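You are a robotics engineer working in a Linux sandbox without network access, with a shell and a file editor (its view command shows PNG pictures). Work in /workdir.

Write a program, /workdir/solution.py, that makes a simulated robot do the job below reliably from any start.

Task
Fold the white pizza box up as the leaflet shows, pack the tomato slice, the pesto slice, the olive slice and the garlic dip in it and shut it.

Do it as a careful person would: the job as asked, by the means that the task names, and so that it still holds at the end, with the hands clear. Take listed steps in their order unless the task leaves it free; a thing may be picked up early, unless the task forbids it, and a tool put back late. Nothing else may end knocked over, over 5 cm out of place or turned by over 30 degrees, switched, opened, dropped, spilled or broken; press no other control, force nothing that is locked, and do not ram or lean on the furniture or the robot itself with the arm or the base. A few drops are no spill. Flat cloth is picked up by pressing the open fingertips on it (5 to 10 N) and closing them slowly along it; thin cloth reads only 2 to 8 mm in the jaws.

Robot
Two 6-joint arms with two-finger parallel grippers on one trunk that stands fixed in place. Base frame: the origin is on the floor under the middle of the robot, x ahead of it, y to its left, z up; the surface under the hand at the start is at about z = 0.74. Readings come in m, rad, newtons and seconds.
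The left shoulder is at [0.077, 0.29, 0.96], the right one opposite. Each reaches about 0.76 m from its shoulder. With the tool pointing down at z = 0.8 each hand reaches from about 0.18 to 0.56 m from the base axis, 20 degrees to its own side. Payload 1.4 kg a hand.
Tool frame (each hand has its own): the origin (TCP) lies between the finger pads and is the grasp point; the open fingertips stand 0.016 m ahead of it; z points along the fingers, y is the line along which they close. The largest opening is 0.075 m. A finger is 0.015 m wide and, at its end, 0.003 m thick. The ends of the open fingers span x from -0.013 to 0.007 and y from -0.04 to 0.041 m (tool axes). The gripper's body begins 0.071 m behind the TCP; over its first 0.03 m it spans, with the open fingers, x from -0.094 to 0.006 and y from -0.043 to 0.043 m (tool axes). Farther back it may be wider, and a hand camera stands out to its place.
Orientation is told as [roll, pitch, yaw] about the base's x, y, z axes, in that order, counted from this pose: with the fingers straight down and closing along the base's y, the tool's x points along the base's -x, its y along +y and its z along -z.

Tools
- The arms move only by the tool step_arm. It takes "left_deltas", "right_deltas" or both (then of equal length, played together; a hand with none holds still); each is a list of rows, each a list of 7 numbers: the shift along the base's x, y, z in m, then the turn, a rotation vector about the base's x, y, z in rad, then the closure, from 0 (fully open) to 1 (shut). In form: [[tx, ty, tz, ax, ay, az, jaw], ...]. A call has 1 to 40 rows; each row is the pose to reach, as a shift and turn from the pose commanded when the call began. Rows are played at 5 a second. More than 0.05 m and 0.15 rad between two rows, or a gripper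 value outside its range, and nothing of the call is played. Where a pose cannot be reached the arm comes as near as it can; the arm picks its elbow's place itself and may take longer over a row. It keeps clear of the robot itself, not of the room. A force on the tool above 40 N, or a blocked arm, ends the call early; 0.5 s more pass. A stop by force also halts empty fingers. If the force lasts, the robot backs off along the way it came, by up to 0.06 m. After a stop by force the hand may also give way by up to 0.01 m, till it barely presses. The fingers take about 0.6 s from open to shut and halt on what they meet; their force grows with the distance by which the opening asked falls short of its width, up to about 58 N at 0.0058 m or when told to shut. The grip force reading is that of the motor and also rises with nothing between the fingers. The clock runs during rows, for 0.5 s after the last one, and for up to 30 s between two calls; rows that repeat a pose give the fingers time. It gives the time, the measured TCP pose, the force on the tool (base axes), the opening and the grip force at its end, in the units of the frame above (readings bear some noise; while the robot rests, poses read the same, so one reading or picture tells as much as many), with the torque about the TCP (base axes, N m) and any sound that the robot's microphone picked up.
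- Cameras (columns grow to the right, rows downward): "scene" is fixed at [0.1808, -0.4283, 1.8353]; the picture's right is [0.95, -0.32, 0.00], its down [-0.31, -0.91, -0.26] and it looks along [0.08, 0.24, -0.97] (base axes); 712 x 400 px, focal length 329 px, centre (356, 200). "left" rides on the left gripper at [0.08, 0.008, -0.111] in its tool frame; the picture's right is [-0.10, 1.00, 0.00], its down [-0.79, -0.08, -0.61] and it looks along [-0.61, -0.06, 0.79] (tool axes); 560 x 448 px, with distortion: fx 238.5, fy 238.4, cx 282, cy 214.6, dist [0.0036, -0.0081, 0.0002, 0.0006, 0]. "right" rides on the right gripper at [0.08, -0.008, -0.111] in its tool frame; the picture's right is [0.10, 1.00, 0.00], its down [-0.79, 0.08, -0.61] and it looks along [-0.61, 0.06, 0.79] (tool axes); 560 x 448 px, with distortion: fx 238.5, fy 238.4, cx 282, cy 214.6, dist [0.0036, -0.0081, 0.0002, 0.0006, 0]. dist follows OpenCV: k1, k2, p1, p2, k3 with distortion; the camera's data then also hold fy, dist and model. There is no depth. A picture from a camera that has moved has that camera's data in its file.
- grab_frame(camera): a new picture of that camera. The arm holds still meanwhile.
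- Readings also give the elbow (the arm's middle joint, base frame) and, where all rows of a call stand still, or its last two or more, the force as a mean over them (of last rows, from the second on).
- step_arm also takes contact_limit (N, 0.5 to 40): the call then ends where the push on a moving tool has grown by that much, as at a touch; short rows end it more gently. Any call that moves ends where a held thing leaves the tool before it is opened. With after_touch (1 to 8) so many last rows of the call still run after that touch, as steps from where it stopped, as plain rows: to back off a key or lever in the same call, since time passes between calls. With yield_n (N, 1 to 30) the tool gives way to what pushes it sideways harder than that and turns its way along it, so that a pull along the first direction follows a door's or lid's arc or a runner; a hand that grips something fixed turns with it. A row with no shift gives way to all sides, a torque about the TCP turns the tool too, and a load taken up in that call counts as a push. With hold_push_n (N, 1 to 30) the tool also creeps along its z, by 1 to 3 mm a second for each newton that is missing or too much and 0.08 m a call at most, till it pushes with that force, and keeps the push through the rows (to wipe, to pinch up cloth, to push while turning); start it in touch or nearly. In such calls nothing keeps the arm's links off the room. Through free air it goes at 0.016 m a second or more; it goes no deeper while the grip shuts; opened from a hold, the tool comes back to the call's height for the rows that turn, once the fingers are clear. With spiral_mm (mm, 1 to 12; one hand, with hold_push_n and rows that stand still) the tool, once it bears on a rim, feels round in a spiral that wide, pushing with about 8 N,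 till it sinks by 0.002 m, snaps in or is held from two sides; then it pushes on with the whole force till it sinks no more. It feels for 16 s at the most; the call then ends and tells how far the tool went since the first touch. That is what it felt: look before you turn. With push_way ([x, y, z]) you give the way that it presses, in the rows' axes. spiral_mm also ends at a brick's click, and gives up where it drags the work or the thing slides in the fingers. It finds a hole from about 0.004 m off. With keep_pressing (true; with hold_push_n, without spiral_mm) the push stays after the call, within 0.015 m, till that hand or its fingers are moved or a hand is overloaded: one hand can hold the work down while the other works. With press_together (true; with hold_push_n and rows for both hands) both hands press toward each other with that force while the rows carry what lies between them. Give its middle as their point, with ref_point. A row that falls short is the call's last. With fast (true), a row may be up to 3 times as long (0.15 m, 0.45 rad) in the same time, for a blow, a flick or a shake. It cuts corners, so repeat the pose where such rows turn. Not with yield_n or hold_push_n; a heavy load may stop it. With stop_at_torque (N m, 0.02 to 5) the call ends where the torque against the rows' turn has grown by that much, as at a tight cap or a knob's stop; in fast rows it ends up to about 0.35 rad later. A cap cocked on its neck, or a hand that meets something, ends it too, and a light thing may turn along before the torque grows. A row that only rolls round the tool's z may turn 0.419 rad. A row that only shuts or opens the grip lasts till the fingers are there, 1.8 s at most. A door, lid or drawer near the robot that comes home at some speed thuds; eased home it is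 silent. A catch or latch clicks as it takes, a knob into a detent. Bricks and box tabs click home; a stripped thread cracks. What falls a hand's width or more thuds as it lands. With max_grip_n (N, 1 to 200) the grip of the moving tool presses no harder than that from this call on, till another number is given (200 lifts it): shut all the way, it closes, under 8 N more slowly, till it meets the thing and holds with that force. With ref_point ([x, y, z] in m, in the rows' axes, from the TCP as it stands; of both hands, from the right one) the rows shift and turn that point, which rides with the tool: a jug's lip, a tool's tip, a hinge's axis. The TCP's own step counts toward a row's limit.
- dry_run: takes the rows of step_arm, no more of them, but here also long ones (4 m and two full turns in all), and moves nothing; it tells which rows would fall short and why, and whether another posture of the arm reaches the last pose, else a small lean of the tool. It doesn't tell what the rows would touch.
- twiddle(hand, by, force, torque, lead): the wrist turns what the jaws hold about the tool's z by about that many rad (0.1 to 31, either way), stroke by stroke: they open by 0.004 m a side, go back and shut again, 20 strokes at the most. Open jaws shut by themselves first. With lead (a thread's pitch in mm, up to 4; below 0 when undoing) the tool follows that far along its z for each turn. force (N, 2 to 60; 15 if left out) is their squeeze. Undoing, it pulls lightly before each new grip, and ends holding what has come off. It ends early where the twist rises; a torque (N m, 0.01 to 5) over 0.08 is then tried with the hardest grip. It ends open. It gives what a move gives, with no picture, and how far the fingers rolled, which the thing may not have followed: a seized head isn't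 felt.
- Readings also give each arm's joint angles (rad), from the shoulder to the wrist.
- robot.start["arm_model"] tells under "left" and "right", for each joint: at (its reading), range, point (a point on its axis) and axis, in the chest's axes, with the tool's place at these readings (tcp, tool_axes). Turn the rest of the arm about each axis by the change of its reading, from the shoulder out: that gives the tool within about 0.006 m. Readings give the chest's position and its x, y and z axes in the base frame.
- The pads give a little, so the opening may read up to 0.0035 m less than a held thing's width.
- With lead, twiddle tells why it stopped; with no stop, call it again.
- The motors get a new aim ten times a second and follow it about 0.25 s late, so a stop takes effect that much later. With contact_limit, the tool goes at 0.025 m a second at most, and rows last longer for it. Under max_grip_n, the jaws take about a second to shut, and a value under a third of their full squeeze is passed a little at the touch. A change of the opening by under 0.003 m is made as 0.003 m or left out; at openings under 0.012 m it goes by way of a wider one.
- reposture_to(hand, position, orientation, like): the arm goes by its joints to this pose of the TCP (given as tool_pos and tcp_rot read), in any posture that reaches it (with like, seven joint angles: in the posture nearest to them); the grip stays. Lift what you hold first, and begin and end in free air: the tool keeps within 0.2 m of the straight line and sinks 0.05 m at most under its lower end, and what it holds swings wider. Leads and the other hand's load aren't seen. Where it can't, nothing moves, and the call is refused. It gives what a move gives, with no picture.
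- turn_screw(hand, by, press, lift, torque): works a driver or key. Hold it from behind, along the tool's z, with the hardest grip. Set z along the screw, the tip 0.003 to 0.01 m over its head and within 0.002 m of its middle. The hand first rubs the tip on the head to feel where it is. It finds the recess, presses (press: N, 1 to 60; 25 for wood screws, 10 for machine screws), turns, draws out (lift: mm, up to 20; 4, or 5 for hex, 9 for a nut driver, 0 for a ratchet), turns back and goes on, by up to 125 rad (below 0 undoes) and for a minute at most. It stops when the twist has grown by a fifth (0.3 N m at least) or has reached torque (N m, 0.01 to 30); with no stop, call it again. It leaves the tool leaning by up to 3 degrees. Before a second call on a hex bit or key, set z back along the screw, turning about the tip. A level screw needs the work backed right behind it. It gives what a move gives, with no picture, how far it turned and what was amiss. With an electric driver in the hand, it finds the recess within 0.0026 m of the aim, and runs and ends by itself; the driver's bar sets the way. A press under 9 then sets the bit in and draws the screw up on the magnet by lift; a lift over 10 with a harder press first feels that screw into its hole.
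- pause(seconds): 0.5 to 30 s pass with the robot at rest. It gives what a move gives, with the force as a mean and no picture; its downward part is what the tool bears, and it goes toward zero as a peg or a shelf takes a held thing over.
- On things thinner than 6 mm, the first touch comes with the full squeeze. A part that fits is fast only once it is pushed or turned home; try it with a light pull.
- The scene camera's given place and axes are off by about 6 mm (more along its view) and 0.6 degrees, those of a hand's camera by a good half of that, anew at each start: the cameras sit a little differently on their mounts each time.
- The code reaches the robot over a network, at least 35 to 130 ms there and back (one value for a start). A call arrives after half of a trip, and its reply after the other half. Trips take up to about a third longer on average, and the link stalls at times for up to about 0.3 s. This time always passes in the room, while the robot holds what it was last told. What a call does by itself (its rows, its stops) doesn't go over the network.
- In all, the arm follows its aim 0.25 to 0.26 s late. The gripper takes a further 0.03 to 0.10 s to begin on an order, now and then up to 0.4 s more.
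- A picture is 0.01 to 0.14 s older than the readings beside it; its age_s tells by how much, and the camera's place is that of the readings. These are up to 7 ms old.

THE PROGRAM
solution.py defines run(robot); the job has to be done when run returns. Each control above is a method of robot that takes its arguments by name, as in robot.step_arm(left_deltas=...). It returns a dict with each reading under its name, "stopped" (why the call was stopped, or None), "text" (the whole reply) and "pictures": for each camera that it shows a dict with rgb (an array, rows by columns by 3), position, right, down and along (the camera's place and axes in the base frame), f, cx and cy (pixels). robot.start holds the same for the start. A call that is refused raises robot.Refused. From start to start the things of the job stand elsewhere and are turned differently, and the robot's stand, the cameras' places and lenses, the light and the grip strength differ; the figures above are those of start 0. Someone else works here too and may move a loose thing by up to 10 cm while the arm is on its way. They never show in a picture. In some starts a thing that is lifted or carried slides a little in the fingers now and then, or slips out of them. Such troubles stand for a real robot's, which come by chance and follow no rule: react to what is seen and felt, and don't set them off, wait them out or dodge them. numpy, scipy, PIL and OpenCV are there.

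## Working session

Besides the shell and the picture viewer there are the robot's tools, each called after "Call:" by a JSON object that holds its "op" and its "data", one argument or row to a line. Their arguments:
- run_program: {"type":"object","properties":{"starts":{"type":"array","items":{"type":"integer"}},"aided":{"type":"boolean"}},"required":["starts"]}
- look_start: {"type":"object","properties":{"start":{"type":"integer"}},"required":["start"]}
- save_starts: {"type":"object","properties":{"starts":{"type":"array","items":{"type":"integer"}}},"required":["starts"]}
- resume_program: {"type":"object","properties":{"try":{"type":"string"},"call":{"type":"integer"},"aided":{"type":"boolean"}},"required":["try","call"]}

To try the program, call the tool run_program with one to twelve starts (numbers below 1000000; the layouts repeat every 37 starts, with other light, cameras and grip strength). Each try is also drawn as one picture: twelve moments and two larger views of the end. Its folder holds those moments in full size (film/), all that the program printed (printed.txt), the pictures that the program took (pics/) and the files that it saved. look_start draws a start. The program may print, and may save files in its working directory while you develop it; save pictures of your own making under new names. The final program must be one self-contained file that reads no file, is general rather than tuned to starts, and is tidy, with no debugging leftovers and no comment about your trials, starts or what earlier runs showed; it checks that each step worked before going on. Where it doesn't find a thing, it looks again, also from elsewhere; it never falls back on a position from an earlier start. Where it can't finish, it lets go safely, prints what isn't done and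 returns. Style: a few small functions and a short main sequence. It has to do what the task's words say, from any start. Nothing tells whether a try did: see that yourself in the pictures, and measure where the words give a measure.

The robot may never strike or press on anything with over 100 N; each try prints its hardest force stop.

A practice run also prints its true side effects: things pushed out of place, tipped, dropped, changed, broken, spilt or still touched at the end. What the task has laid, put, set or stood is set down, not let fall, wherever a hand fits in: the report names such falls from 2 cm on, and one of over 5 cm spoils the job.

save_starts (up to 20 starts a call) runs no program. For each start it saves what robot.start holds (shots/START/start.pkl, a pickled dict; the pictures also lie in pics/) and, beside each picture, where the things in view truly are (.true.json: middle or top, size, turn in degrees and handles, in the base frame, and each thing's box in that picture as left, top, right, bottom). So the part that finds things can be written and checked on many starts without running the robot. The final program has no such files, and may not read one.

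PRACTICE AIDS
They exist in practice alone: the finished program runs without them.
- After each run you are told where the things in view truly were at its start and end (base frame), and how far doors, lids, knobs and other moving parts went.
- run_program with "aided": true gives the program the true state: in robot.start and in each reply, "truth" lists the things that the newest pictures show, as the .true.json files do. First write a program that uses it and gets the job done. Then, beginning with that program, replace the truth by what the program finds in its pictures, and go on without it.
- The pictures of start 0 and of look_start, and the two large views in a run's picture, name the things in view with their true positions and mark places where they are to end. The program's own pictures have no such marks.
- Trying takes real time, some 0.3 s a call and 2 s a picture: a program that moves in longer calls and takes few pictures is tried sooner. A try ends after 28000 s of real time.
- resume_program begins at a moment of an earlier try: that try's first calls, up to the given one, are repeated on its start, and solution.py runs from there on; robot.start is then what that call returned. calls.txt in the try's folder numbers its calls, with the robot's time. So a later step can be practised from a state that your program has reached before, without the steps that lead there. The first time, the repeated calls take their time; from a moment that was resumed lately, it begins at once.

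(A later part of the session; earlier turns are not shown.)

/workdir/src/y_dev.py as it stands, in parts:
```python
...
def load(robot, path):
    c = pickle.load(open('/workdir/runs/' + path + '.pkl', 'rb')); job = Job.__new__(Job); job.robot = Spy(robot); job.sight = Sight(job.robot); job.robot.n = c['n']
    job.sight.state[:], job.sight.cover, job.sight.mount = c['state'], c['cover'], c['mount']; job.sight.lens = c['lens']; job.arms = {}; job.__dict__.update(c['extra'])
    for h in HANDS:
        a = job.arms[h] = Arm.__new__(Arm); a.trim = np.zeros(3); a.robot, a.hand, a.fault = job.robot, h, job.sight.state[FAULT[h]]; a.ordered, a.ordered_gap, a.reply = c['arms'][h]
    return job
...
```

```bash
cd /workdir; cat src/e_job.py src/f_fold.py
```

```text
# ---------------------------------------------------------------- working at the box

REST = {"left": np.array([290.0, 330, 940]), "right": np.array([290.0, -400, 940])}


def facing(heading, lean=(0, 0, 0)):
    """Tool orientation: the camera looks toward heading, the hand leans along the vector lean (degrees long)."""
    return spin(np.radians(np.cross(Z, lean))) @ turn(Z, heading) @ DOWN


class Job:
    """The robot's two arms, and what is known of the box."""

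    def __init__(self, robot):
        self.robot, self.sight = robot, Sight(robot)
        self.arms = {hand: Arm(robot, hand, self.sight.state[FAULT[hand]]) for hand in HANDS}
        reply = robot.pause(seconds=0.5)
        for hand, arm in self.arms.items():
            arm.reply, arm.ordered = reply, read_pose(reply, hand)
            picture = self.grab(hand)
            (eye, axes), (pos, rot) = told_pose(picture), arm.ordered
            self.sight.mount[hand] = rot.T @ (eye - pos), rot.T @ axes
            self.sight.lens[hand] = dict(picture, clear=self.sight.clear_view(hand, picture))

    def grab(self, camera):
        return self.robot.grab_frame(camera=camera)["pictures"][camera]

    @property
    def place(self):
        return self.sight.state[PLACE].copy()

    @property
    def yaw(self):
        return self.sight.state[2]

    def way(self, x, y, z=0):
        """A direction of the box frame in the base frame."""
        return turn(Z, self.yaw) @ (x, y, z)

    def at(self, x, y, z=0):
        """A point of the box frame in the base frame."""
        return np.r_[self.sight.state[:2], TABLE] + self.way(x, y, z)

    def panel(self, name, angles={}):
        """Origin and axes of a panel's flat coordinates, were these creases at these angles."""
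        origins, frames = panel_frames(self.place, [angles.get(other, self.sight.angle(other)) for other in NAMES])
        return origins[NAMES.index(name)], frames[NAMES.index(name)]

    def snap(self, hand, aim):
        self.travel(hand, aim)
        return self.grab(hand)

    def views(self, hand, target):
        """Aims in reach and in free air from which the hand's camera sees target."""
        arm, bearing = self.arms[hand], np.degrees(np.arctan2(*(target - SHOULDER[hand])[1::-1]))
        aims = [view_of(target, bearing + swing, pitch, side, distance) for swing in (-90, -45, 0, 45, 90)
                for pitch in (-15, 5, 25, 45) for side in (-30, 0, 30) for distance in (250, 310)]
        return [aim for aim in aims if arm.margin([aim]) > 0.12 and self.room([aim]) > 35]

    def look(self, hand, names=(), count=2):
        """Updates the belief from the views that tell most about the named creases."""
        origins, frames = panel_frames(self.sight.state[PLACE], self.sight.state[ANGLES])
        target = np.mean([origins[i] + frames[i] @ [*PANELS[NAMES[i]].corners.mean(0), 0]
                          for i in map(NAMES.index, names or ["floor"])], 0)
        aims = self.views(hand, target)
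        told = np.array([self.sight.telling(self.sight.lens[hand], aim.point, aim.rot @ self.sight.mount[hand][1], names)
                         for aim in aims])
        known, pictures = 0, []
        for _ in range(count):
            best = np.argmin(np.sum(1 / (known + told + 2), 1))
            known = known + told[best]
            told[[np.linalg.norm(aim.point - aims[best].point) < 90 for aim in aims]] = 0
            pictures.append(self.snap(hand, aims[best]))
        return self.sight.fit(hand, pictures)

    def approach(self, hand, aim):
        """Travels to an aim close over the box, and sees there by how much the fingertips are off."""
        arm, picture = self.arms[hand], self.snap(hand, aim)
        self.sight.fit(hand, [picture], slack=4)
        slack, eye = self.sight.state[SLACK], self.sight.camera(hand, picture, self.sight.state)[0]
        arm.trim = slack[:3] + np.cross(slack[3:], arm.where()[0] - eye)

    def travel(self, hand, aim):
        """Brings the hand through free air to an aim, by the lowest way that is clear of the box."""
        arm = self.arms[hand]
        arm.trim = np.zeros(3)
        here = Aim(*arm.where(), arm.ordered_gap)
        tip = aim.point + aim.rot @ np.subtract(here.at, aim.at)
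        there = aim._replace(point=tip, at=here.at, push=here.push)

        def room(way):
            poses = [arm.ordered]
            for stop in way:
                poses += arm.poses_to(poses[-1], arm.order_for(stop)[0], 180)
            poses = [true_pose(hand, joints(hand, *pose)[0], arm.fault) for pose in poses]
            return self.room([Aim(*pose, max(here.gap, aim.gap), (0, 0, 0)) for pose in poses])

        def raised(stop, height):
            return stop._replace(point=np.r_[stop.point[:2], max(stop.point[2], TABLE + height)])

        ways = [[there]] + [[raised(here, height), raised(there, height), there] for height in (100, 150, 220, 300)]
        ways = [way for way in ways if arm.margin(way) > 0] or ways[:1]
        enough = min(25, self.room([here]) - 2, self.room([there]) - 2)
        arm.move(max(ways, key=lambda way: min(room(way), enough)), wait=0.2)
        if np.linalg.norm(arm.miss(there)) > 3:
            print('(resync', arm.miss(there), end=') ')
            arm.ordered = read_pose(arm.reply, hand)
            arm.move([there], wait=0.2)

    def room(self, aims, besides=()):
        """Least distance of the hand, beyond its fingertips, from the table and from the box's panels."""
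        points = np.vstack([hand_at(aim) for aim in aims])
        frames = zip(PANELS.items(), *panel_frames(self.sight.state[PLACE], self.sight.state[ANGLES]))
        plate = np.maximum(points[:, 0] - PLATE_FRONT + 15, PLATE_BOTTOM - points[:, 2]).min()
        return min(points[:, 2].min() - TABLE, plate, *(distance_to(points, panel, origin, frame).min()
                                                        for (name, panel), origin, frame in frames if name not in besides))

    def apart(self, hand, aims, partner=None):
        """Least distance between an arm at these aims and the other arm, as it stands or at the aim partner."""
        second = self.arms[other(hand)]
        q = second.order_for(partner)[2] if partner else joints(second.hand, *read_pose(second.reply, second.hand))[0]
        centres, radii = arm_balls(second.hand, q, partner.gap if partner else second.gap)
        balls = [arm_balls(hand, self.arms[hand].order_for(aim)[2], aim.gap) for aim in aims]
        return min((cdist(centres, points) - radii[:, None] - sizes).min() for points, sizes in balls)

    def rest(self, hand):
        self.travel(hand, Aim(REST[hand], facing(0)))


def view_of(target, heading, pitch, side, distance):
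    """An aim from which a hand's camera sees target in the clear part of its picture."""
    rot = facing(heading, turn(Z, heading) @ (-pitch, side, 0))
    return Aim(target - distance * rot @ unit(np.array([-0.3, 0, 1])), rot, at=(80, 0, -111))


def calibrate(job):
    """Finds the blank, then learns the faults of each arm from several views of it."""
    picture = job.grab("scene")
    score, job.sight.state[PLACE] = find_blank(picture, *told_pose(picture))
    job.sight.fit("scene", [picture])
    job.rest("left")
    for hand, spots in (("right", ((0, 60), (0, -120))), ("left", ((0, 150), (0, 100)))):
        arm, seen = job.arms[hand], 0
        for i, (swing, pitch, side) in enumerate(((0, 10, 0), (75, 0, 20), (-75, 10, -20), (0, 40, 0), (75, 25, -20), (-75, 30, 20))):
            target = job.at(*spots[i % 2])
            bearing = np.degrees(np.arctan2(*(target - SHOULDER[hand])[1::-1]))
            for lean in range(0, 60, 10):
                aim = view_of(target, bearing + swing, pitch, 0, 270)
                tilt = turn(turn(Z, bearing) @ Y, -lean) @ turn(turn(Z, bearing) @ X, side)
                aim = aim._replace(point=target + tilt @ (aim.point - target), rot=tilt @ aim.rot)
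                if arm.margin([aim]) > 0.15 and (aim.point + aim.rot @ (-80, 0, 127))[2] > TABLE + 60:
                    picture = job.snap(hand, aim)
                    job.sight.fit(hand, [picture])
                    if seen < 3:
                        job.sight.learn_mount(hand, picture)
                    seen += 1
                    break
        job.rest(hand)


# ---------------------------------------------------------------- creasing a panel that lies on the table

def pinch_gap(anchor, length, fold, lean):
    """Opening at which the outer finger touches a panel, with the inner fingertip `anchor` inside the crease."""
    if fold - lean > 90:
        return ((anchor - 2) * sin(fold) + 1.5 + 1.5 * cos(fold)) / sin(fold - lean)
    return (anchor - 2) * cos(lean) + length * cos(fold - lean) + 1.5 * sin(fold - lean) - 1.5


def pinch_aims(name, grasp, place):
    """Gives a function that makes the aims of a pinch across a crease of the box at this place."""
    along, sense, tilt = grasp
    out = turn(Z, place[2]) @ [*PANELS[name].out, 0]
    crease = np.cross(Z, out)
    point = [*place[:2], TABLE + CARD] + turn(Z, place[2]) @ [*PANELS[name].hinge, 0] + crease * along
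    upright = turn(out, tilt) @ np.array([sense * crease, sense * out, -Z]).T

    def aim(anchor, lean, gap, height=0.0, press=0.0, squeeze=0.0):
        return Aim(point - out * anchor + Z * height, turn(crease, -lean) @ upright, max(0, gap - squeeze),
                   (-6 * np.sign(upright[2, 0].round(2)), -sense * (gap / 2 + 2), TIP), -press * (Z + out * 0.25 * (squeeze > 0)))
    return aim


def best_pinch(job, name, path, spots, tilts=range(-30, 31, 10), later=lambda grasp: []):
    """The pinch that best keeps the aims path(aim) clear of the box, and these and later(grasp) in reach."""
    def rate(grasp):
        aims = path(pinch_aims(name, grasp, job.place))
        return job.arms["right"].margin(aims + later(grasp)), job.room(aims[1:], (name, "inner wall"))

    def cost(grasp):
        margin, room = rate(grasp)
        return abs(grasp[2]) / 300 + abs(grasp[0]) / 1000 - min(margin, 0.2) - min(room, 6) / 20 + 10 * (margin < 0.02)

    grasp = min(((along, sense, tilt) for along in spots for sense in (1, -1) for tilt in tilts), key=cost)
    print(*grasp, *np.round(rate(grasp), 2), end=' ')
    return grasp


def land(arm, aim, press):
    """Sets the fingertips down and presses; aim(height, press) makes the aims. Gives the height at which they rest."""
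    arm.move([aim(4, 0), aim(-1, 0), aim(-1, 2), aim(-1, 6)], speed=90)
    level = arm.miss(aim(0, 6))[2]
    arm.move([aim(level, share * press) for share in (0.5, 0.7, 0.85, 1)])
    return level


def nudge(job, name, length, fold, bend):
    """Holds the card down with the inner finger, and rolls the panel up with the outer one, by bend at most."""
    arm = job.arms["right"]
    anchor, rise = min(length, 71 - length * cos(fold)), length * sin(fold)
    start, roll, press = (-2, 30, 20) if fold < 3 else (0, 38, 19) if fold < 18 else (0, 37, 18)
    steep, gap = fold > 34, pinch_gap(anchor, length, fold, start)
    wide = min(OPEN, gap + 9)
    grasp = best_pinch(job, name, lambda aim: [aim(anchor, 0, OPEN, 80), aim(anchor, start, wide, 0, press),
                                               aim(anchor, roll, 55, 0, press), aim(anchor, roll, 15 if steep else 55, 0, press)],
                       (-50, -25, 0, 25, 50) if "side" in name else (-25, 0, 20))
    job.approach("right", pinch_aims(name, grasp, job.place)(anchor, start, OPEN, rise + 20))
    aim = pinch_aims(name, grasp, job.place)
    level = land(arm, lambda height, push: aim(anchor, start, wide, height, push), press)
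    at = np.array(aim(anchor, start, wide).at)
    drop = lambda: arm.where(at)[0][2] - arm.where(at * (1, -1, 1))[0][2]
    e = [drop()]
    if fold < 3:
        start += np.degrees((drop() - 2.3) / wide)
        arm.move([aim(anchor, start, wide, level, press)])
        e += [drop()]
    arm.move([aim(anchor, start, 71 if wide > 71 else gap, level, press)] + [aim(anchor, start, gap, level, press, 8 if fold < 8 else 5)] * 3, max_grip_n=SQ)
    note(job, f'{name} a={anchor:.0f} e {np.array(e + [drop()])} due {gap:.0f}', name)
    inside, path = anchor + (arm.gap - gap) * (not steep), []
    for lean in np.arange(roll, start + 1, -4)[::-1]:
        top = min(bend, lean + np.degrees(np.arcsin(min(1, (inside * sin(lean) + rise) / length))))
        gap = pinch_gap(inside, length, top, lean)
        path.append(aim(anchor, lean, gap, level, press, 8 - 3 * lean / roll if fold < 8 else 2 + 2 * lean / roll * (not steep)))
    if steep:
        top = min(bend, roll + np.degrees(np.arccos((2.3 - inside) * cos(roll) / length)))
        path += [aim(anchor, roll, width, level, press, 2) for width in np.arange(pinch_gap(inside - 2, length, top, roll), gap, 3.2)[::-1]]
    held = arm.move(path, wait=9 if steep else 5 * (fold >= 3), max_grip_n=20 if steep else SQ)
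    note(job, f'      top {top:.0f}/{path[-1].gap:.0f} miss {arm.miss(path[-1]).round(0)}', name)
    if held:
        arm.move([aim(anchor, lean, gap, level, push) for lean, gap, push in
                  np.linspace((roll, arm.gap + 3, press), (roll / 2, max(arm.gap + 12, 55), 6), 7)])
    point, rot = arm.where()
    arm.move([Aim(point + 5 * Z, rot, min(OPEN, arm.gap + 8)), Aim(point + 25 * Z, rot), aim(anchor, 0, OPEN, 70)])
    return 0.7 * top - 14


SQ = 13
def crease(job, names, length, bend, goal):
    for _ in range(10 * len(names)):
        name = min(names, key=job.sight.angle)
        fold = job.sight.angle(name)
        if fold > 0.6 * bend - 5:
            return
        job.sight.expect(name, nudge(job, name, length, fold, bend), 12)
        for ear in NAMES:
            if PANELS[ear].parent == name and "ear" in ear and job.sight.angle(name) > 70:
                job.sight.expect(ear, -6, 3.9)
        job.sight.loosen(10, 3)
        job.look("right", [name])
        note(job, f'   -> {job.sight.angle(name):.0f}', name)
    raise Failed(f"the {name} does not stay up")


def take_wall(job, name, spots, tilts=range(-30, 31, 10), later=lambda grasp: []):
    """Shuts the right hand on an upright side wall. Gives the grasp."""
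    arm = job.arms["right"]
    grasp = best_pinch(job, name, lambda aim: [aim(20, 0, 40, 75), aim(20, 0, 40, 20)], spots, tilts, later)
    job.approach("right", pinch_aims(name, grasp, job.place)(37, 0, OPEN, 70))
    aim = pinch_aims(name, grasp, job.place)
    arm.move([aim(20, 0, 36, 60), aim(20, 0, 36, 15), aim(2, 0, 0, 15)], speed=120, wait=1.6, max_grip_n=50)
    note(job, 'take', name)
    if not 0.3 < arm.gap < 8:
        let_wall_go(job, name, grasp)
        raise Failed(f"the fingers missed the {name}")
    return grasp


def let_wall_go(job, name, grasp):
    aim = pinch_aims(name, grasp, job.place)
    job.arms["right"].move([aim(17, 0, 30, 15)] * 3 + [aim(17, 0, 30, 70)], speed=120)


def shift(job, goal):
    """Takes the box by its far side and slides it to goal."""
    if np.hypot(*(goal - job.place)[:2]) < 12 and abs(goal[2] - job.yaw) < 4:
        return
    grasp = take_wall(job, "far side", (-30, 0, 30), later=lambda grasp: [pinch_aims("far side", grasp, goal)(20, 0, 40, h) for h in (20, 75)])
    job.arms["right"].move([pinch_aims("far side", grasp, place)(2, 0, 0, 15.5) for place in np.linspace(job.place, goal, 6)], speed=80)
    job.sight.state[PLACE] = goal
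    let_wall_go(job, "far side", grasp)
    job.sight.loosen(6, 3)
    job.look("right", ["far side"])


def drag(job, goal, hand="right"):
    """Slides the box to goal under two fingertips. It follows their turn only while it slides, so they add loops."""
    arm = job.arms[hand]
    for _ in range(5):
        place, step = job.place, goal - job.place
        if np.hypot(*step[:2]) < 28 and abs(step[2]) < 7:
            return
        loops = max(0, np.ceil((10 * abs(step[2]) - np.hypot(*step[:2]) - 30) / 120))
        shares = np.linspace(0, 1, int(6 + 10 * loops))
        track = place + np.outer(shares, step)
        track[:, :2] += 20 * np.c_[sin(360 * loops * shares), cos(360 * loops * shares) - 1]

        def aim(spot, height, press=0, pull=(0, 0)):
            point = np.r_[spot[:2], TABLE + CARD + height] + turn(Z, spot[2]) @ (-20, -30, 0)
            return Aim(point, facing(spot[2]), push=press * np.r_[0.35 * unit(np.array(pull)), -1])
        job.travel(hand, aim(place, 70))
        level = land(arm, lambda height, press: aim(place, height, press), 14)
        arm.move([aim(spot, level, 14, pull) for spot, pull in zip(track, np.gradient(track[:, :2], axis=0))], speed=60, wait=0.2)
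        note(job, f'drag {step} level {level:.1f}')
        arm.move([aim(goal, 2), aim(goal, 20)], speed=60)
        job.sight.state[PLACE] = goal
        job.sight.loosen(15, 4)
        job.look(hand)
```

```bash
cd /workdir; cat src/g_two.py src/y_dev.py; cat x1.py x2.py; cat t7.py t11.py
```

```text
# ---------------------------------------------------------------- one hand holds the box, the other folds

SHUT_TIP = np.array([(x, s * y, z) for xs, y, z in (((-6, 6), 3, TIP), ((-20, 6), 7, 0)) for x in xs for s in (1, -1)])


def other(hand):
    return HANDS[hand == "left"]


def side_of(hand):
    return 1 if hand == "left" else -1


def reachable(job, hand, target, rots, path):
    """The first of the orientations, leant toward the shoulder as need be, that keeps path(rot) well in reach."""
    inward = unit((SHOULDER[hand] - target) * (1, 1, 0))
    rots = [spin(np.radians(lean) * np.cross(Z, inward)) @ rot for lean in range(0, 41, 5) for rot in rots]
    return max(rots, key=lambda rot: min(job.arms[hand].margin(path(rot)), 0.12))


def hold(job, hand, x, y, press=20, z=CARD):
    """Presses the box's floor onto the table with the shut fingertips, leaning away from the other hand."""
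    spot = job.at(x, y, z)

    def aim(height, push, rot):
        return Aim(spot + height * Z, rot, 4, push=-push * Z)

    rot = reachable(job, hand, spot, [facing(job.yaw, job.way(0, 22 * side_of(hand)))], lambda rot: [aim(0, press, rot), aim(80, 0, rot)])
    job.travel(hand, aim(75, 0, rot))
    level = land(job.arms[hand], lambda height, push: aim(height, push, rot), press)
    note(job, f'hold level {level:.1f}', hand=hand)
    return [aim(level, press / 2, rot), aim(level + 3, 0, rot), aim(80, 0, rot)]


def sweep(job, name, spot, rot, angles, force):
    """Aims that lower the shut fingertips behind a panel and push it, at a spot on it, through these angles."""
    def aim(angle, push=0, height=0):
        origin, frame = job.panel(name, {name: angle})
        normal = frame[:, 2]
        reach = ((SHUT_TIP - (0, 0, TIP)) @ rot.T @ normal).max()
        return Aim(origin + frame @ (*spot, -CARD / 2) - reach * normal + height * Z, rot, 0, push=push * normal)

    return [aim(angles[0] - 14, height=38), aim(angles[0] - 14)] + [aim(angle, force) for angle in angles]


def fold_ear(job, hand, name, bend):
    """Sweeps an ear round its crease and holds it bent."""
    arm, spot = job.arms[hand], np.sign(PANELS[name].hinge) * (125, 137)

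    def path(rot):
        return sweep(job, name, spot, rot, np.linspace(job.sight.angle(name), bend, 16), 1.5)

    rots = [facing(job.yaw - side_of(hand) * 90, job.way(x, 30 * side_of(hand))) for x in (0, 10)]
    first = path(reachable(job, hand, path(DOWN)[0].point, rots, path))[0]
    job.approach(hand, first._replace(point=first.point + 8 * Z, gap=OPEN))
    bending = path(first.rot)
    arm.move(bending[:1] * 3 + bending[1:], speed=100, wait=9)
    note(job, f'{name} miss {arm.miss(bending[-1])} trim {arm.trim}', name, PANELS[name].parent, hand=hand)
    arm.move(sweep(job, name, spot, first.rot, np.linspace(85, bend, 6), 0)[::-1], speed=100)
    job.sight.expect(name, 0.6 * bend, 8)


def fold_front_ears(job):
    for side, s in (("far", 1), ("near", -1)):
        grasp = take_wall(job, side + " side", [-65 * s], [30 * s])
        job.sight.expect(side + " side", 90, 2)
        fold_ear(job, "left", side + " front ear", 147)
        job.rest("left")
        let_wall_go(job, side + " side", grasp)
        job.sight.expect(side + " side", 88, 3)
        job.sight.loosen(5, 2)
        job.look("right", [side + " front ear"])


def fold_back_ears(job):
    names = [side + " back ear" for side in ("far", "near")]
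    leave = hold(job, "left", 0, 35)
    for name in names:
        fold_ear(job, "right", name, 147)
    job.arms["left"].move(leave)
    job.rest("left")
    job.sight.loosen(4, 2)
    job.look("right", names)


def roll_front(job):
    """Lifts the front wall by its far end, rolls that over the ears and presses the tabs home."""
    arm, top, inner = job.arms["left"], job.sight.angle("wall top"), job.sight.angle("inner wall")

    def aim(x, tilt, wall, top, inner, radius, lean, push, spare):
        """The inner fingertip on the inner wall; the outer one stands off the front wall by spare."""
        origin, frame = job.panel("inner wall", {"front wall": wall, "wall top": top, "inner wall": inner})
        point, forward = origin + frame @ (x, 156.5 + radius, -CARD / 2 - 1.5), job.way(0, 1)
        gap = np.clip(((job.at(0, 98 + 53 * cos(wall) + spare) - point) @ forward - 1.5) / cos(lean), 0, OPEN)
        force = push * frame[:, 2]
        if spare <= 0 and wall > 89:
            force = force * Z - 3 * forward
        return Aim(point, turn(forward, tilt) @ facing(job.yaw, lean * forward), gap, (-3, -gap / 2 - 1.5, TIP), force)

    def heel(push, gap, height=0):
        return Aim(job.at(55, 92.5, 58 + height), facing(job.yaw, job.way(26, 0)), gap, HEEL, -push * Z)

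    keys = np.array([(0, 0, 8, top, inner + 5, 42, 43, 2, -30), (-20, 3, 45, top + 8, inner + 12, 38, 40, 4, -20),
                     (-45, 12, 90, 20, inner + 30, 37, 30, 5, 10), (-55, 20, 90, 25, 75, 37, 22, 7, 2),
                     (-58, 26, 90, 30, 115, 36, 6, 7, 0), (-58, 26, 90, 55, 120, 34, 0, 0, -1)])
    path = [aim(*key) for a, b in zip(keys, keys[1:]) for key in np.linspace(a, b, 7)[1:]]
    first = aim(*keys[0])
    print(arm.margin(path), arm.margin([heel(30, 8)]))
    leave = hold(job, "right", 0, -40, 24)
    edge = 149.5 + 57.5 * cos(top + inner)
    job.approach("left", Aim(job.at(0, edge + 25, 75), first.rot))
    low = [Aim(job.at(0, edge + out, height), first.rot, 0) for out, height in ((25, 60), (25, 60), (25, 60), (22, 5), (10, 4), (-3, 5))]
    arm.move(low, speed=100)
    N = 'front wall', 'wall top', 'inner wall'
    loc = lambda t: turn(Z, -job.yaw) @ (t - job.at(0, 0))
    arm.move(path, speed=70, max_grip_n=25)
    arm.move([heel(5, 0)], speed=40, wait=1.4, max_grip_n=58)
    for push, grip in ((20, 13), (22, 11), (24, 15), (27, 12), (29, 14)):
        arm.move([heel(8, 14)] * 2 + [heel(push, 14)], speed=40, wait=2)
        note(job, f'push {push}', *N, hand='left')
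        arm.move([heel(push, 0)], wait=2.6, max_grip_n=grip)
        note(job, f'grip {grip}', *N, hand='left')
        if "click" in str(arm.reply.get("heard")):
            arm.move([heel(28, 11)], wait=1.6)
            break
    arm.move([heel(10, 11), heel(0, 25, 5), heel(0, 25, 5), Aim(job.at(-55, 92, 75), facing(job.yaw), 25)], speed=100)
    note(job, 'off', *N, hand='left')
    job.arms["right"].move(leave)
    for name in N:
        job.sight.expect(name, 90, 3)


def raise_lid(job):
    """Takes the lid by its flap and swings it up together with the back wall."""
    arm, hinge, pivot = job.arms["right"], job.way(-1, 0), job.at(0, -96.5, CARD / 2)

    def aim(grasp, angle, gap=0, out=0):
        held = pinch_aims("flap", grasp, job.place)(2, 0, gap, 15)
        rot = turn(hinge, min(angle * 0.8, 42)) @ held.rot
        return Aim(pivot + turn(hinge, angle) @ (held.point - pivot) - out * rot[:, 2], rot, gap, (held.at[0], 0, TIP))

    leave = hold(job, "left", 0, 35)
    grasp = take_wall(job, "flap", (-20, 0, 20), later=lambda grasp: [aim(grasp, 90), aim(grasp, 45, 40, 50)])
    arm.move([aim(grasp, angle) for angle in np.linspace(0, 88, 13)], speed=120, wait=1)
    note(job, f'up {arm.miss(aim(grasp, 90))}', 'back wall', 'lid', 'flap', 'far back ear')
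    arm.move([aim(grasp, angle) for angle in np.linspace(88, 45, 6)] + [aim(grasp, 45, 40)] * 3 + [aim(grasp, 45, 40, 50)], speed=120)
    note(job, 'off', 'back wall', 'lid', 'flap', 'far back ear')
    job.arms["left"].move(leave)
    job.sight.expect("back wall", 45, 8)


def shut_lid(job):
    """The left fingers hold the front wall and guide the flap in, while the right ones push the lid over."""
    arm = job.arms["right"]
    wall, lid = job.sight.angle("back wall"), job.sight.angle("lid")

    def aim(wall, lid, radius, lean, off, push=1.5):
        origin, frame = job.panel("lid", {"back wall": wall, "lid": lid})
        return Aim(origin + frame @ (0, -149.5 - radius, -off), facing(job.yaw, job.way(-15, -lean)), 0, push=push * frame[:, 2])

    keys = np.array([(wall, lid, 165, 35, 10), (90, lid, 165, 30, 5), (90, 45, 140, 22, 3), (90, 82, 110, 20, 2)])
    path = [aim(*key) for a, b in zip(keys, keys[1:]) for key in np.linspace(a, b, 9)[1:]]
    print(arm.margin(path), arm.margin([aim(wall, lid, 215, 35, 35), aim(wall, lid, 165, 35, 35)]))
    N = 'back wall', 'lid', 'flap', 'far wing', 'near wing', 'far back ear'
    job.travel("right", aim(wall, lid, 215, 35, 35, 0))
    leave = hold(job, "left", 0, 90, 12, 55)
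    print('apart', job.apart('right', path))
    arm.move([aim(wall, lid, 165, 35, 35, 0)])
    for i in (0, 8, 16, 20):
        arm.move(path[i:i + (8 if i < 16 else 4)], speed=100)
        note(job, f'{i}', *N)
    job.arms["left"].move(leave)
    job.rest("left")
    note(job, 'alone', *N)
    save(job, 'tucked')
    for push in (4, 10, 18):
        arm.move([aim(90, 90, 130, 15, 1.5, push)], speed=60, wait=1)
        note(job, f'push {push}', *N)
    arm.move([aim(90, 90, 130, 15, 1.5, 5)], wait=8)
    arm.move([aim(90, 90, 130, 15, 1.5, 0), aim(90, 90, 130, 15, 20, 0)], speed=40, wait=1)
    note(job, 'off', *N)


HEEL = np.array([-93, 0, -64.7])


import pickle, os
np.set_printoptions(precision=1, suppress=True, linewidth=170)
TRUE = {n: n.replace('far', 'left').replace('near', 'right').replace('wing', 'lid wing').replace('flap', 'lid flap') for n in NAMES}
class Spy:
    def __init__(s, robot): s.r, s.start, s.Refused, s.T, s.n, s.last = robot, robot.start, robot.Refused, {}, 0, robot.start; s.upd(robot.start)
    def upd(s, r):
        s.T.update({t['name'].replace('white pizza box ', ''): t for t in r.get('truth') or []})
        s.fresh = {t['name'].replace('white pizza box ', '') for t in r.get('truth') or []}
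        if 'left_tool_pos' in r: s.last = r
    def __getattr__(s, k):
        def call(**kw):
            r = getattr(s.r, k)(**kw); s.n += 1; s.upd(r)
            extra = [l[:170] for l in r['text'].split('\n') if k != 'grab_frame' and not l.startswith(('left_', 'right_', 'chest', 'time', 'stopped', 'stops so far')) and 'allow a turn' not in l and l.strip()]
            if r.get('stopped') or extra: print('   !', s.n, (r.get('stopped') or '').split(';')[0].split('(the read')[0][:100], *extra)
            return r
        return call
    def place(s):
        b = s.T.get('white pizza box')
        return np.array([b['centre'][0] * 1000, b['centre'][1] * 1000, b['yaw'] % 360 - 180]) if b else np.zeros(3)
    def angle(s, n): return s.T[TRUE[n]]['now'] if TRUE[n] in s.fresh and n != 'floor' else np.nan
    def angles(s): return {n: round(s.angle(n)) for n in NAMES if abs(s.angle(n)) > 2}
def note(job, text, *names, hand='right'):
    s = job.robot; r = s.last
    print(text, '|', *[s.angle(n) for n in names], 'gap %.0f/%.0f' % (r[hand + '_finger_gap'] * 1000, r[hand + '_grip_force']), 'F%d,%d,%d' % tuple(np.round(r[hand + '_force'])), 'box%d,%d,%d' % tuple(s.place().round(0)), s.T.get('white pizza box', {}).get('tilt') or '')
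_fit = Sight.fit
FITS = []
def fit(self, name, picture, **kw):
    before = (self.state.copy(), self.cover.copy()); n, m = _fit(self, name, picture, **kw); s = self.robot
    true = np.array([s.angle(k) for k in NAMES]); err = self.state[ANGLES] - true
    FITS.append((name, picture, before, self.mount, s.place(), true)); pickle.dump(FITS[-1], open('fit_%03d.pkl' % s.n, 'wb'))
    if not QUIET[0] or np.nanmax(np.r_[0, abs(err)]) > 6: print('   see', s.n, name, len(n), m.sum(), 'err', self.state[PLACE] - s.place(), {k: (round(t), round(e)) for k, t, e in zip(NAMES, true.tolist(), err.tolist()) if abs(e) > 3})
    return n, m
Sight.fit = fit
QUIET = [True]
def save(job, tag):
    print('CHECKPOINT', tag, 'call', job.robot.n)
    pickle.dump(dict(state=job.sight.state, cover=job.sight.cover, mount=job.sight.mount, lens=job.sight.lens, n=job.robot.n, extra={k: v for k, v in job.__dict__.items() if k not in ('robot', 'sight', 'arms')},
                     arms={h: (a.ordered, a.ordered_gap, {k: v for k, v in a.reply.items() if k != 'pictures'}) for h, a in job.arms.items()}), open('ck_%s.pkl' % tag, 'wb'))
def load(robot, path):
    c = pickle.load(open('/workdir/runs/' + path + '.pkl', 'rb')); job = Job.__new__(Job); job.robot = Spy(robot); job.sight = Sight(job.robot); job.robot.n = c['n']
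    job.sight.state[:], job.sight.cover, job.sight.mount = c['state'], c['cover'], c['mount']; job.sight.lens = c['lens']; job.arms = {}; job.__dict__.update(c['extra'])
    for h in HANDS:
        a = job.arms[h] = Arm.__new__(Arm); a.trim = np.zeros(3); a.robot, a.hand, a.fault = job.robot, h, job.sight.state[FAULT[h]]; a.ordered, a.ordered_gap, a.reply = c['arms'][h]
    return job
def cheat(job):
    """dev: replace looking by the truth"""
    job.robot.pause(seconds=0.5); off = job.sight.state[PLACE] - job.robot.place()
    def look(hand, names=(), count=2):
        s = job.robot; job.sight.state[PLACE] = s.place() + off; job.sight.cover[PLACE], job.sight.cover[:, PLACE] = 0, 0; job.sight.loosen(3, 1)
        for i, n in enumerate(NAMES):
            if i and TRUE[n] in s.T: job.sight.expect(n, s.T[TRUE[n]]['now'], 0.5)
    job.look = look
_save = save
def save(job, tag):
    look = job.__dict__.pop('look', None); _save(job, tag)
    if look: job.look = look
def seen_tips(job, hand='right'):
    """dev: fingertips in the box frame, by the model and by the camera"""
    import copy
    arm = job.arms[hand]; p = job.grab(hand); S = Sight(None); S.mount = job.sight.mount; S.state[:] = job.sight.state; S.cover = np.eye(66) * 1e-10
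    for i in range(15): S.cover[3 + i, 3 + i] = job.sight.cover[3 + i, 3 + i]
    shot = dict(p, clear=S.clear_view(hand, p), smooth=cv2.GaussianBlur(p["rgb"].astype(np.float32), (0, 0), 0.7))
    S.state[SLACK] = 0; S.cover[SLACK, SLACK] = np.diag([8] * 3 + [0.03] * 3) ** 2
    st, cov, n, m = S.settle(hand, shot, S.state, (30, 20, 12, 8, 5, 3, 2))
    eye, axes = S.camera(hand, p, st); off, fac = S.mount[hand]; e = st[MOUNT[hand]]
    rot = axes @ fac.T @ spin(-e[3:]); pos = eye - rot @ (off + e[:3]); g = arm.gap
    loc = lambda t: turn(Z, -job.yaw) @ (t - job.at(0, 0))
    ats = [np.array((0, s * (g / 2 + 1.5), TIP)) for s in (1, -1)]
    return ' model %s %s seen-model %s %s n %d/%d' % (*[loc(arm.where(a)[0]) for a in ats], *[loc(pos + rot @ a) - loc(arm.where(a)[0]) for a in ats], m.sum(), len(n))
def run(robot):
    job=Job(Spy(robot)); calibrate(job); drag(job,np.array([375,-150,-5.])); save(job,'drag')
    crease(job,'far side',53.5,146); crease(job,'near side',53.5,146); save(job,'sides')
    for k in range(3):
        a,b=job.sight.angle('wall top'),job.sight.angle('inner wall')
        e=7*np.array([cos(a),sin(a)])+50.5*np.array([cos(a+b),sin(a+b)]); fold=np.degrees(np.arctan2(e[1],e[0]))
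        aim,due=nudge(job,'wall top',np.hypot(*e),fold)
        job.sight.expect('wall top',due*.7,10); job.sight.expect('inner wall',due*.3,10); job.sight.loosen(10,3); job.look('right',['inner wall'])
        print(job.robot.angles(), job.sight.state[ANGLES][:4]); save(job,'inner%d'%k)
def run(robot):
    job=load(robot,'060_start8/ck_backears'); cheat(job); job.look('right')
    raise_lid(job); job.look('right'); print(job.robot.angles()); save(job,'lid')
    shut_lid(job)
import glob,pickle
exec(''.join(open(f).read() for f in sorted(glob.glob('src/[a-w]_*.py'))))
def fake(place,**ang):
    job=Job.__new__(Job); job.sight=Sight(None); job.arms={}
    for h in HANDS:
        a=job.arms[h]=Arm.__new__(Arm); a.hand,a.fault,a.trim=h,job.sight.state[FAULT[h]],np.zeros(3)
    job.sight.state[PLACE]=place
    for k,v in ang.items(): job.sight.state[3+NAMES.index(k.replace('_',' '))]=v
    return job
if __name__=='__main__':
  for name,lean in (('near side',57),('far side',57),('near wing',40),('far wing',40),('flap',40),('wall top',44)):
    print(name)
    for yaw in (-15,0,15):
      row=''
      for y in (-100,-160,-220):
        for x in (345,365,385,405):
            job=fake((x,y,yaw)); best=-9
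            for along in ((-25,0,20) if 'wing' in name else (-50,0,50)):
                for sense in (1,-1):
                    for tilt in range(-30,31,15):
                        aim=pinch_aims(job,name,(along,sense,tilt)); a=[aim(0,0,30,0),aim(0,lean,3,0)]
                        m=job.arms['right'].margin(a)
                        if m>best and job.room([aim(0,0,30,40),aim(0,lean,3,20)],NAMES)>5: best=m
            row+='%5.2f '%max(best,-1)
        row+='| '
      print('%4d'%yaw,row)
from t7 import *
import json,time
np.set_printoptions(precision=2,suppress=True,linewidth=170)
t0=time.time()
for s in range(20):
  st=pickle.load(open(f'shots/{s}/start.pkl','rb')); S=Sight(None); T={}
  for f in glob.glob(f'shots/{s}/pics/*.true.json'):
        for t in json.load(open(f))['things']: T[t['name']]=t
  row='%2d'%s
  for cam in ('scene','left','right'):
    p=st['pictures'][cam]; eye,axes=told_pose(p)
    if cam!='scene':
        pos,rot=read_pose(st,cam); S.mount[cam]=rot.T@(eye-pos),rot.T@axes
    shot=S.prepare(cam,p); eye,axes=S.camera(cam,p,S.state); row+=' |'
    for n in FOODS:
        sc,pl=find_food(n,shot,eye,axes,(450,160),270)
        e=np.hypot(*(pl[:2]-np.array(T[n]['centre'][:2])*1e3)); dy=(pl[2]-T[n]['yaw']+90)%180-90
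        row+=' %.2f%s'%(sc,'/%-2d'%e if e<45 else ' X ')
  print(row)
print(time.time()-t0)
```

View /workdir/start0/pics/000_scene.png

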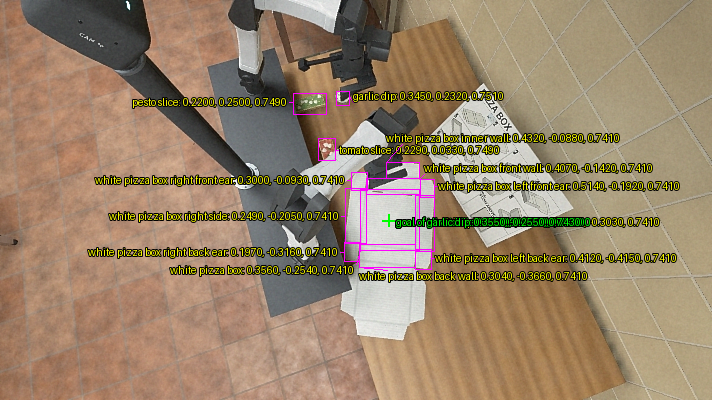

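```bash
cd /workdir; ls v | tail -30; python3 - <<'E'
import json,glob,numpy as np
for s in range(20):
    T={}
    for f in glob.glob(f'shots/{s}/pics/*.true.json'):
        for t in json.load(open(f))['things']: T[t['name']]=t
    b=T['white pizza box']
    print(s,'box %d,%d,%d'%(b['centre'][0]*1e3,b['centre'][1]*1e3,b['yaw']%360-180),*['%s %d,%d,%d'%(n[:3],T[n]['centre'][0]*1e3,T[n]['centre'][1]*1e3,T[n].get('yaw',0)%180) if n in T else n[:3]+' ?' for n in ('tomato slice','pesto slice','olive slice','garlic dip')],sep=' | ')
print([ (k,v) for k,v in T.items() if 'white' not in k])
E
```

```text
a.png
b.png
c.png
lay.png
m.png
s0.png
sc0.png
sc12.png
sc18.png
sc6.png
tex.png
0 | box 356,-254,-25 | tom 229,33,178 | pes 220,250,89 | oli 483,71,36 | gar 345,232,156
1 | box 375,-70,-14 | tom 257,181,94 | pes 425,394,89 | oli 442,195,54 | gar 540,325,80
2 | box 484,-202,10 | tom 285,128,109 | pes 270,331,176 | oli 465,114,73 | gar 409,288,177
3 | box 371,-167,-7 | tom 384,117,44 | pes 499,233,179 | oli 355,332,153 | gar 623,240,47
4 | box 393,-185,31 | tom 492,42,79 | pes 406,303,138 | oli 609,149,79 | gar 360,176,168
5 | box 479,-48,-8 | tom 455,277,131 | pes 382,406,118 | oli 624,310,163 | gar 567,190,92
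6 | box 388,-128,26 | tom 269,141,6 | pes 260,364,36 | oli 568,151,16 | gar 410,230,164
7 | box 476,-342,-6 | tom 375,3,170 | pes 335,165,8 | oli 501,-19,166 | gar 255,-34,45
8 | box 399,-154,9 | tom 366,359,42 | pes 314,171,22 | oli 558,223,63 | gar 426,245,130
9 | box 445,-194,-24 | tom 347,36,90 | pes 417,245,101 | oli 659,149,33 | gar 519,81,77
10 | box 449,-251,-11 | tom 435,62,157 | pes 339,167,177 | oli 532,210,94 | gar 247,-73,121
11 | box 489,-209,2 | tom 404,312,76 | pes 407,156,148 | oli 286,-90,6 | gar 585,104,16
12 | box 491,-165,-7 | tom 349,110,122 | pes 313,307,21 | oli 508,210,3 | gar 507,345,65
13 | box 474,-77,-21 | tom 337,147,99 | pes 378,300,175 | oli 679,194,92 | gar 564,331,96
14 | box 434,-385,-5 | tom 358,60,148 | pes 589,-84,49 | oli 629,153,162 | gar 379,-59,125
15 | box 393,-274,18 | tom 282,219,88 | pes 266,38,17 | oli 470,21,112 | gar 397,125,91
16 | box 389,-138,-8 | tom 422,136,82 | pes 345,231,108 | oli 561,91,76 | gar 665,252,37
17 | box 411,-225,25 | tom 248,57,12 | pes 299,264,119 | oli 444,127,93 | gar 362,39,26
18 | box 377,-317,19 | tom 291,60,85 | pes 245,135,91 | oli 355,252,70 | gar 491,-5,152
19 | box 459,-80,-24 | tom 550,249,10 | pes 442,277,25 | oli 696,218,122 | gar 402,161,90
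[('tomato slice', {'name': 'tomato slice', 'centre': [0.55, 0.249, 0.749], 'size': [0.05, 0.115, 0.018], 'yaw': 10.0, 'tilt': 0, 'foot_top_z': [0.74, 0.758], 'box': [260, 230, 326, 263]}), ('pesto slice', {'name': 'pesto slice', 'centre': [0.442, 0.277, 0.749], 'size': [0.05, 0.115, 0.018], 'yaw': 25.0, 'tilt': 0, 'foot_top_z': [0.74, 0.758], 'box': [270, 169, 340, 224]}), ('olive slice', {'name': 'olive slice', 'centre': [0.696, 0.218, 0.749], 'size': [0.05, 0.115, 0.018], 'yaw': -58.0, 'tilt': 0, 'foot_top_z': [0.74, 0.758], 'box': [258, 274, 298, 304]}), ('garlic dip', {'name': 'garlic dip', 'centre': [0.402, 0.161, 0.751], 'size': [0.051, 0.051, 0.022], 'yaw': 90.0, 'tilt': 0, 'foot_top_z': [0.74, 0.762], 'box': [212, 165, 247, 199]})]
```

```bash
cd /workdir; cat lay.py; python3 -c "
from PIL import Image; print(Image.open('v/lay.png').size)"
```

```text
import pickle,json,numpy as np,glob,cv2,sys
from flat import HALF
ims=[]
for n in range(20):
    T={}
    for f in glob.glob(f'shots/{n}/pics/*.true.json'):
        j=json.load(open(f)); j=j if isinstance(j,list) else j.get('things',j)
        for t in j: T[t['name']]=t
    im=np.full((400,330,3),255,np.uint8)
    P=lambda x,y:(int(x*400),int(200-y*300*1.0)) 
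    P=lambda x,y:(int(x*300+20),int(160-y*300))
    b=T.get('white pizza box')
    if b:
        a=np.radians(b['yaw']-180); R=np.array([[np.cos(a),-np.sin(a)],[np.sin(a),np.cos(a)]])
        O=np.array(HALF+[(-x,y) for x,y in HALF[::-1]])/1000@R.T+b['centre'][:2]
        cv2.polylines(im,[np.array([P(*p) for p in O])],True,(0,0,0))
    for k,c in (('tomato slice',(0,0,255)),('pesto slice',(0,160,0)),('olive slice',(0,180,200)),('garlic dip',(200,0,0))):
        if k in T:
            t=T[k]; a=np.radians(t['yaw']); R=np.array([[np.cos(a),-np.sin(a)],[np.sin(a),np.cos(a)]]); s=np.array(t['size'][:2])/2
            O=np.array([[1,1],[1,-1],[-1,-1],[-1,1]])*s@R.T+t['centre'][:2]
            cv2.polylines(im,[np.array([P(*p) for p in O])],True,c)
    for y in (-.3,.3): cv2.circle(im,P(0.06,y),3,(0,0,0),-1); cv2.circle(im,P(0.06,y),147,(200,200,200),1)
    cv2.putText(im,str(n),(3,14),0,0.5,(0,0,255),1); ims.append(im[:,:280])
    print(n,b and (b['centre'],b['yaw']),[k for k in T if 'box' not in k])
M=np.vstack([np.hstack(ims[i*7:i*7+7]+[ims[0]*0]*(7-len(ims[i*7:i*7+7]))) for i in range(3)]); cv2.imwrite('v/lay.png',M)
(1960, 1200)
```

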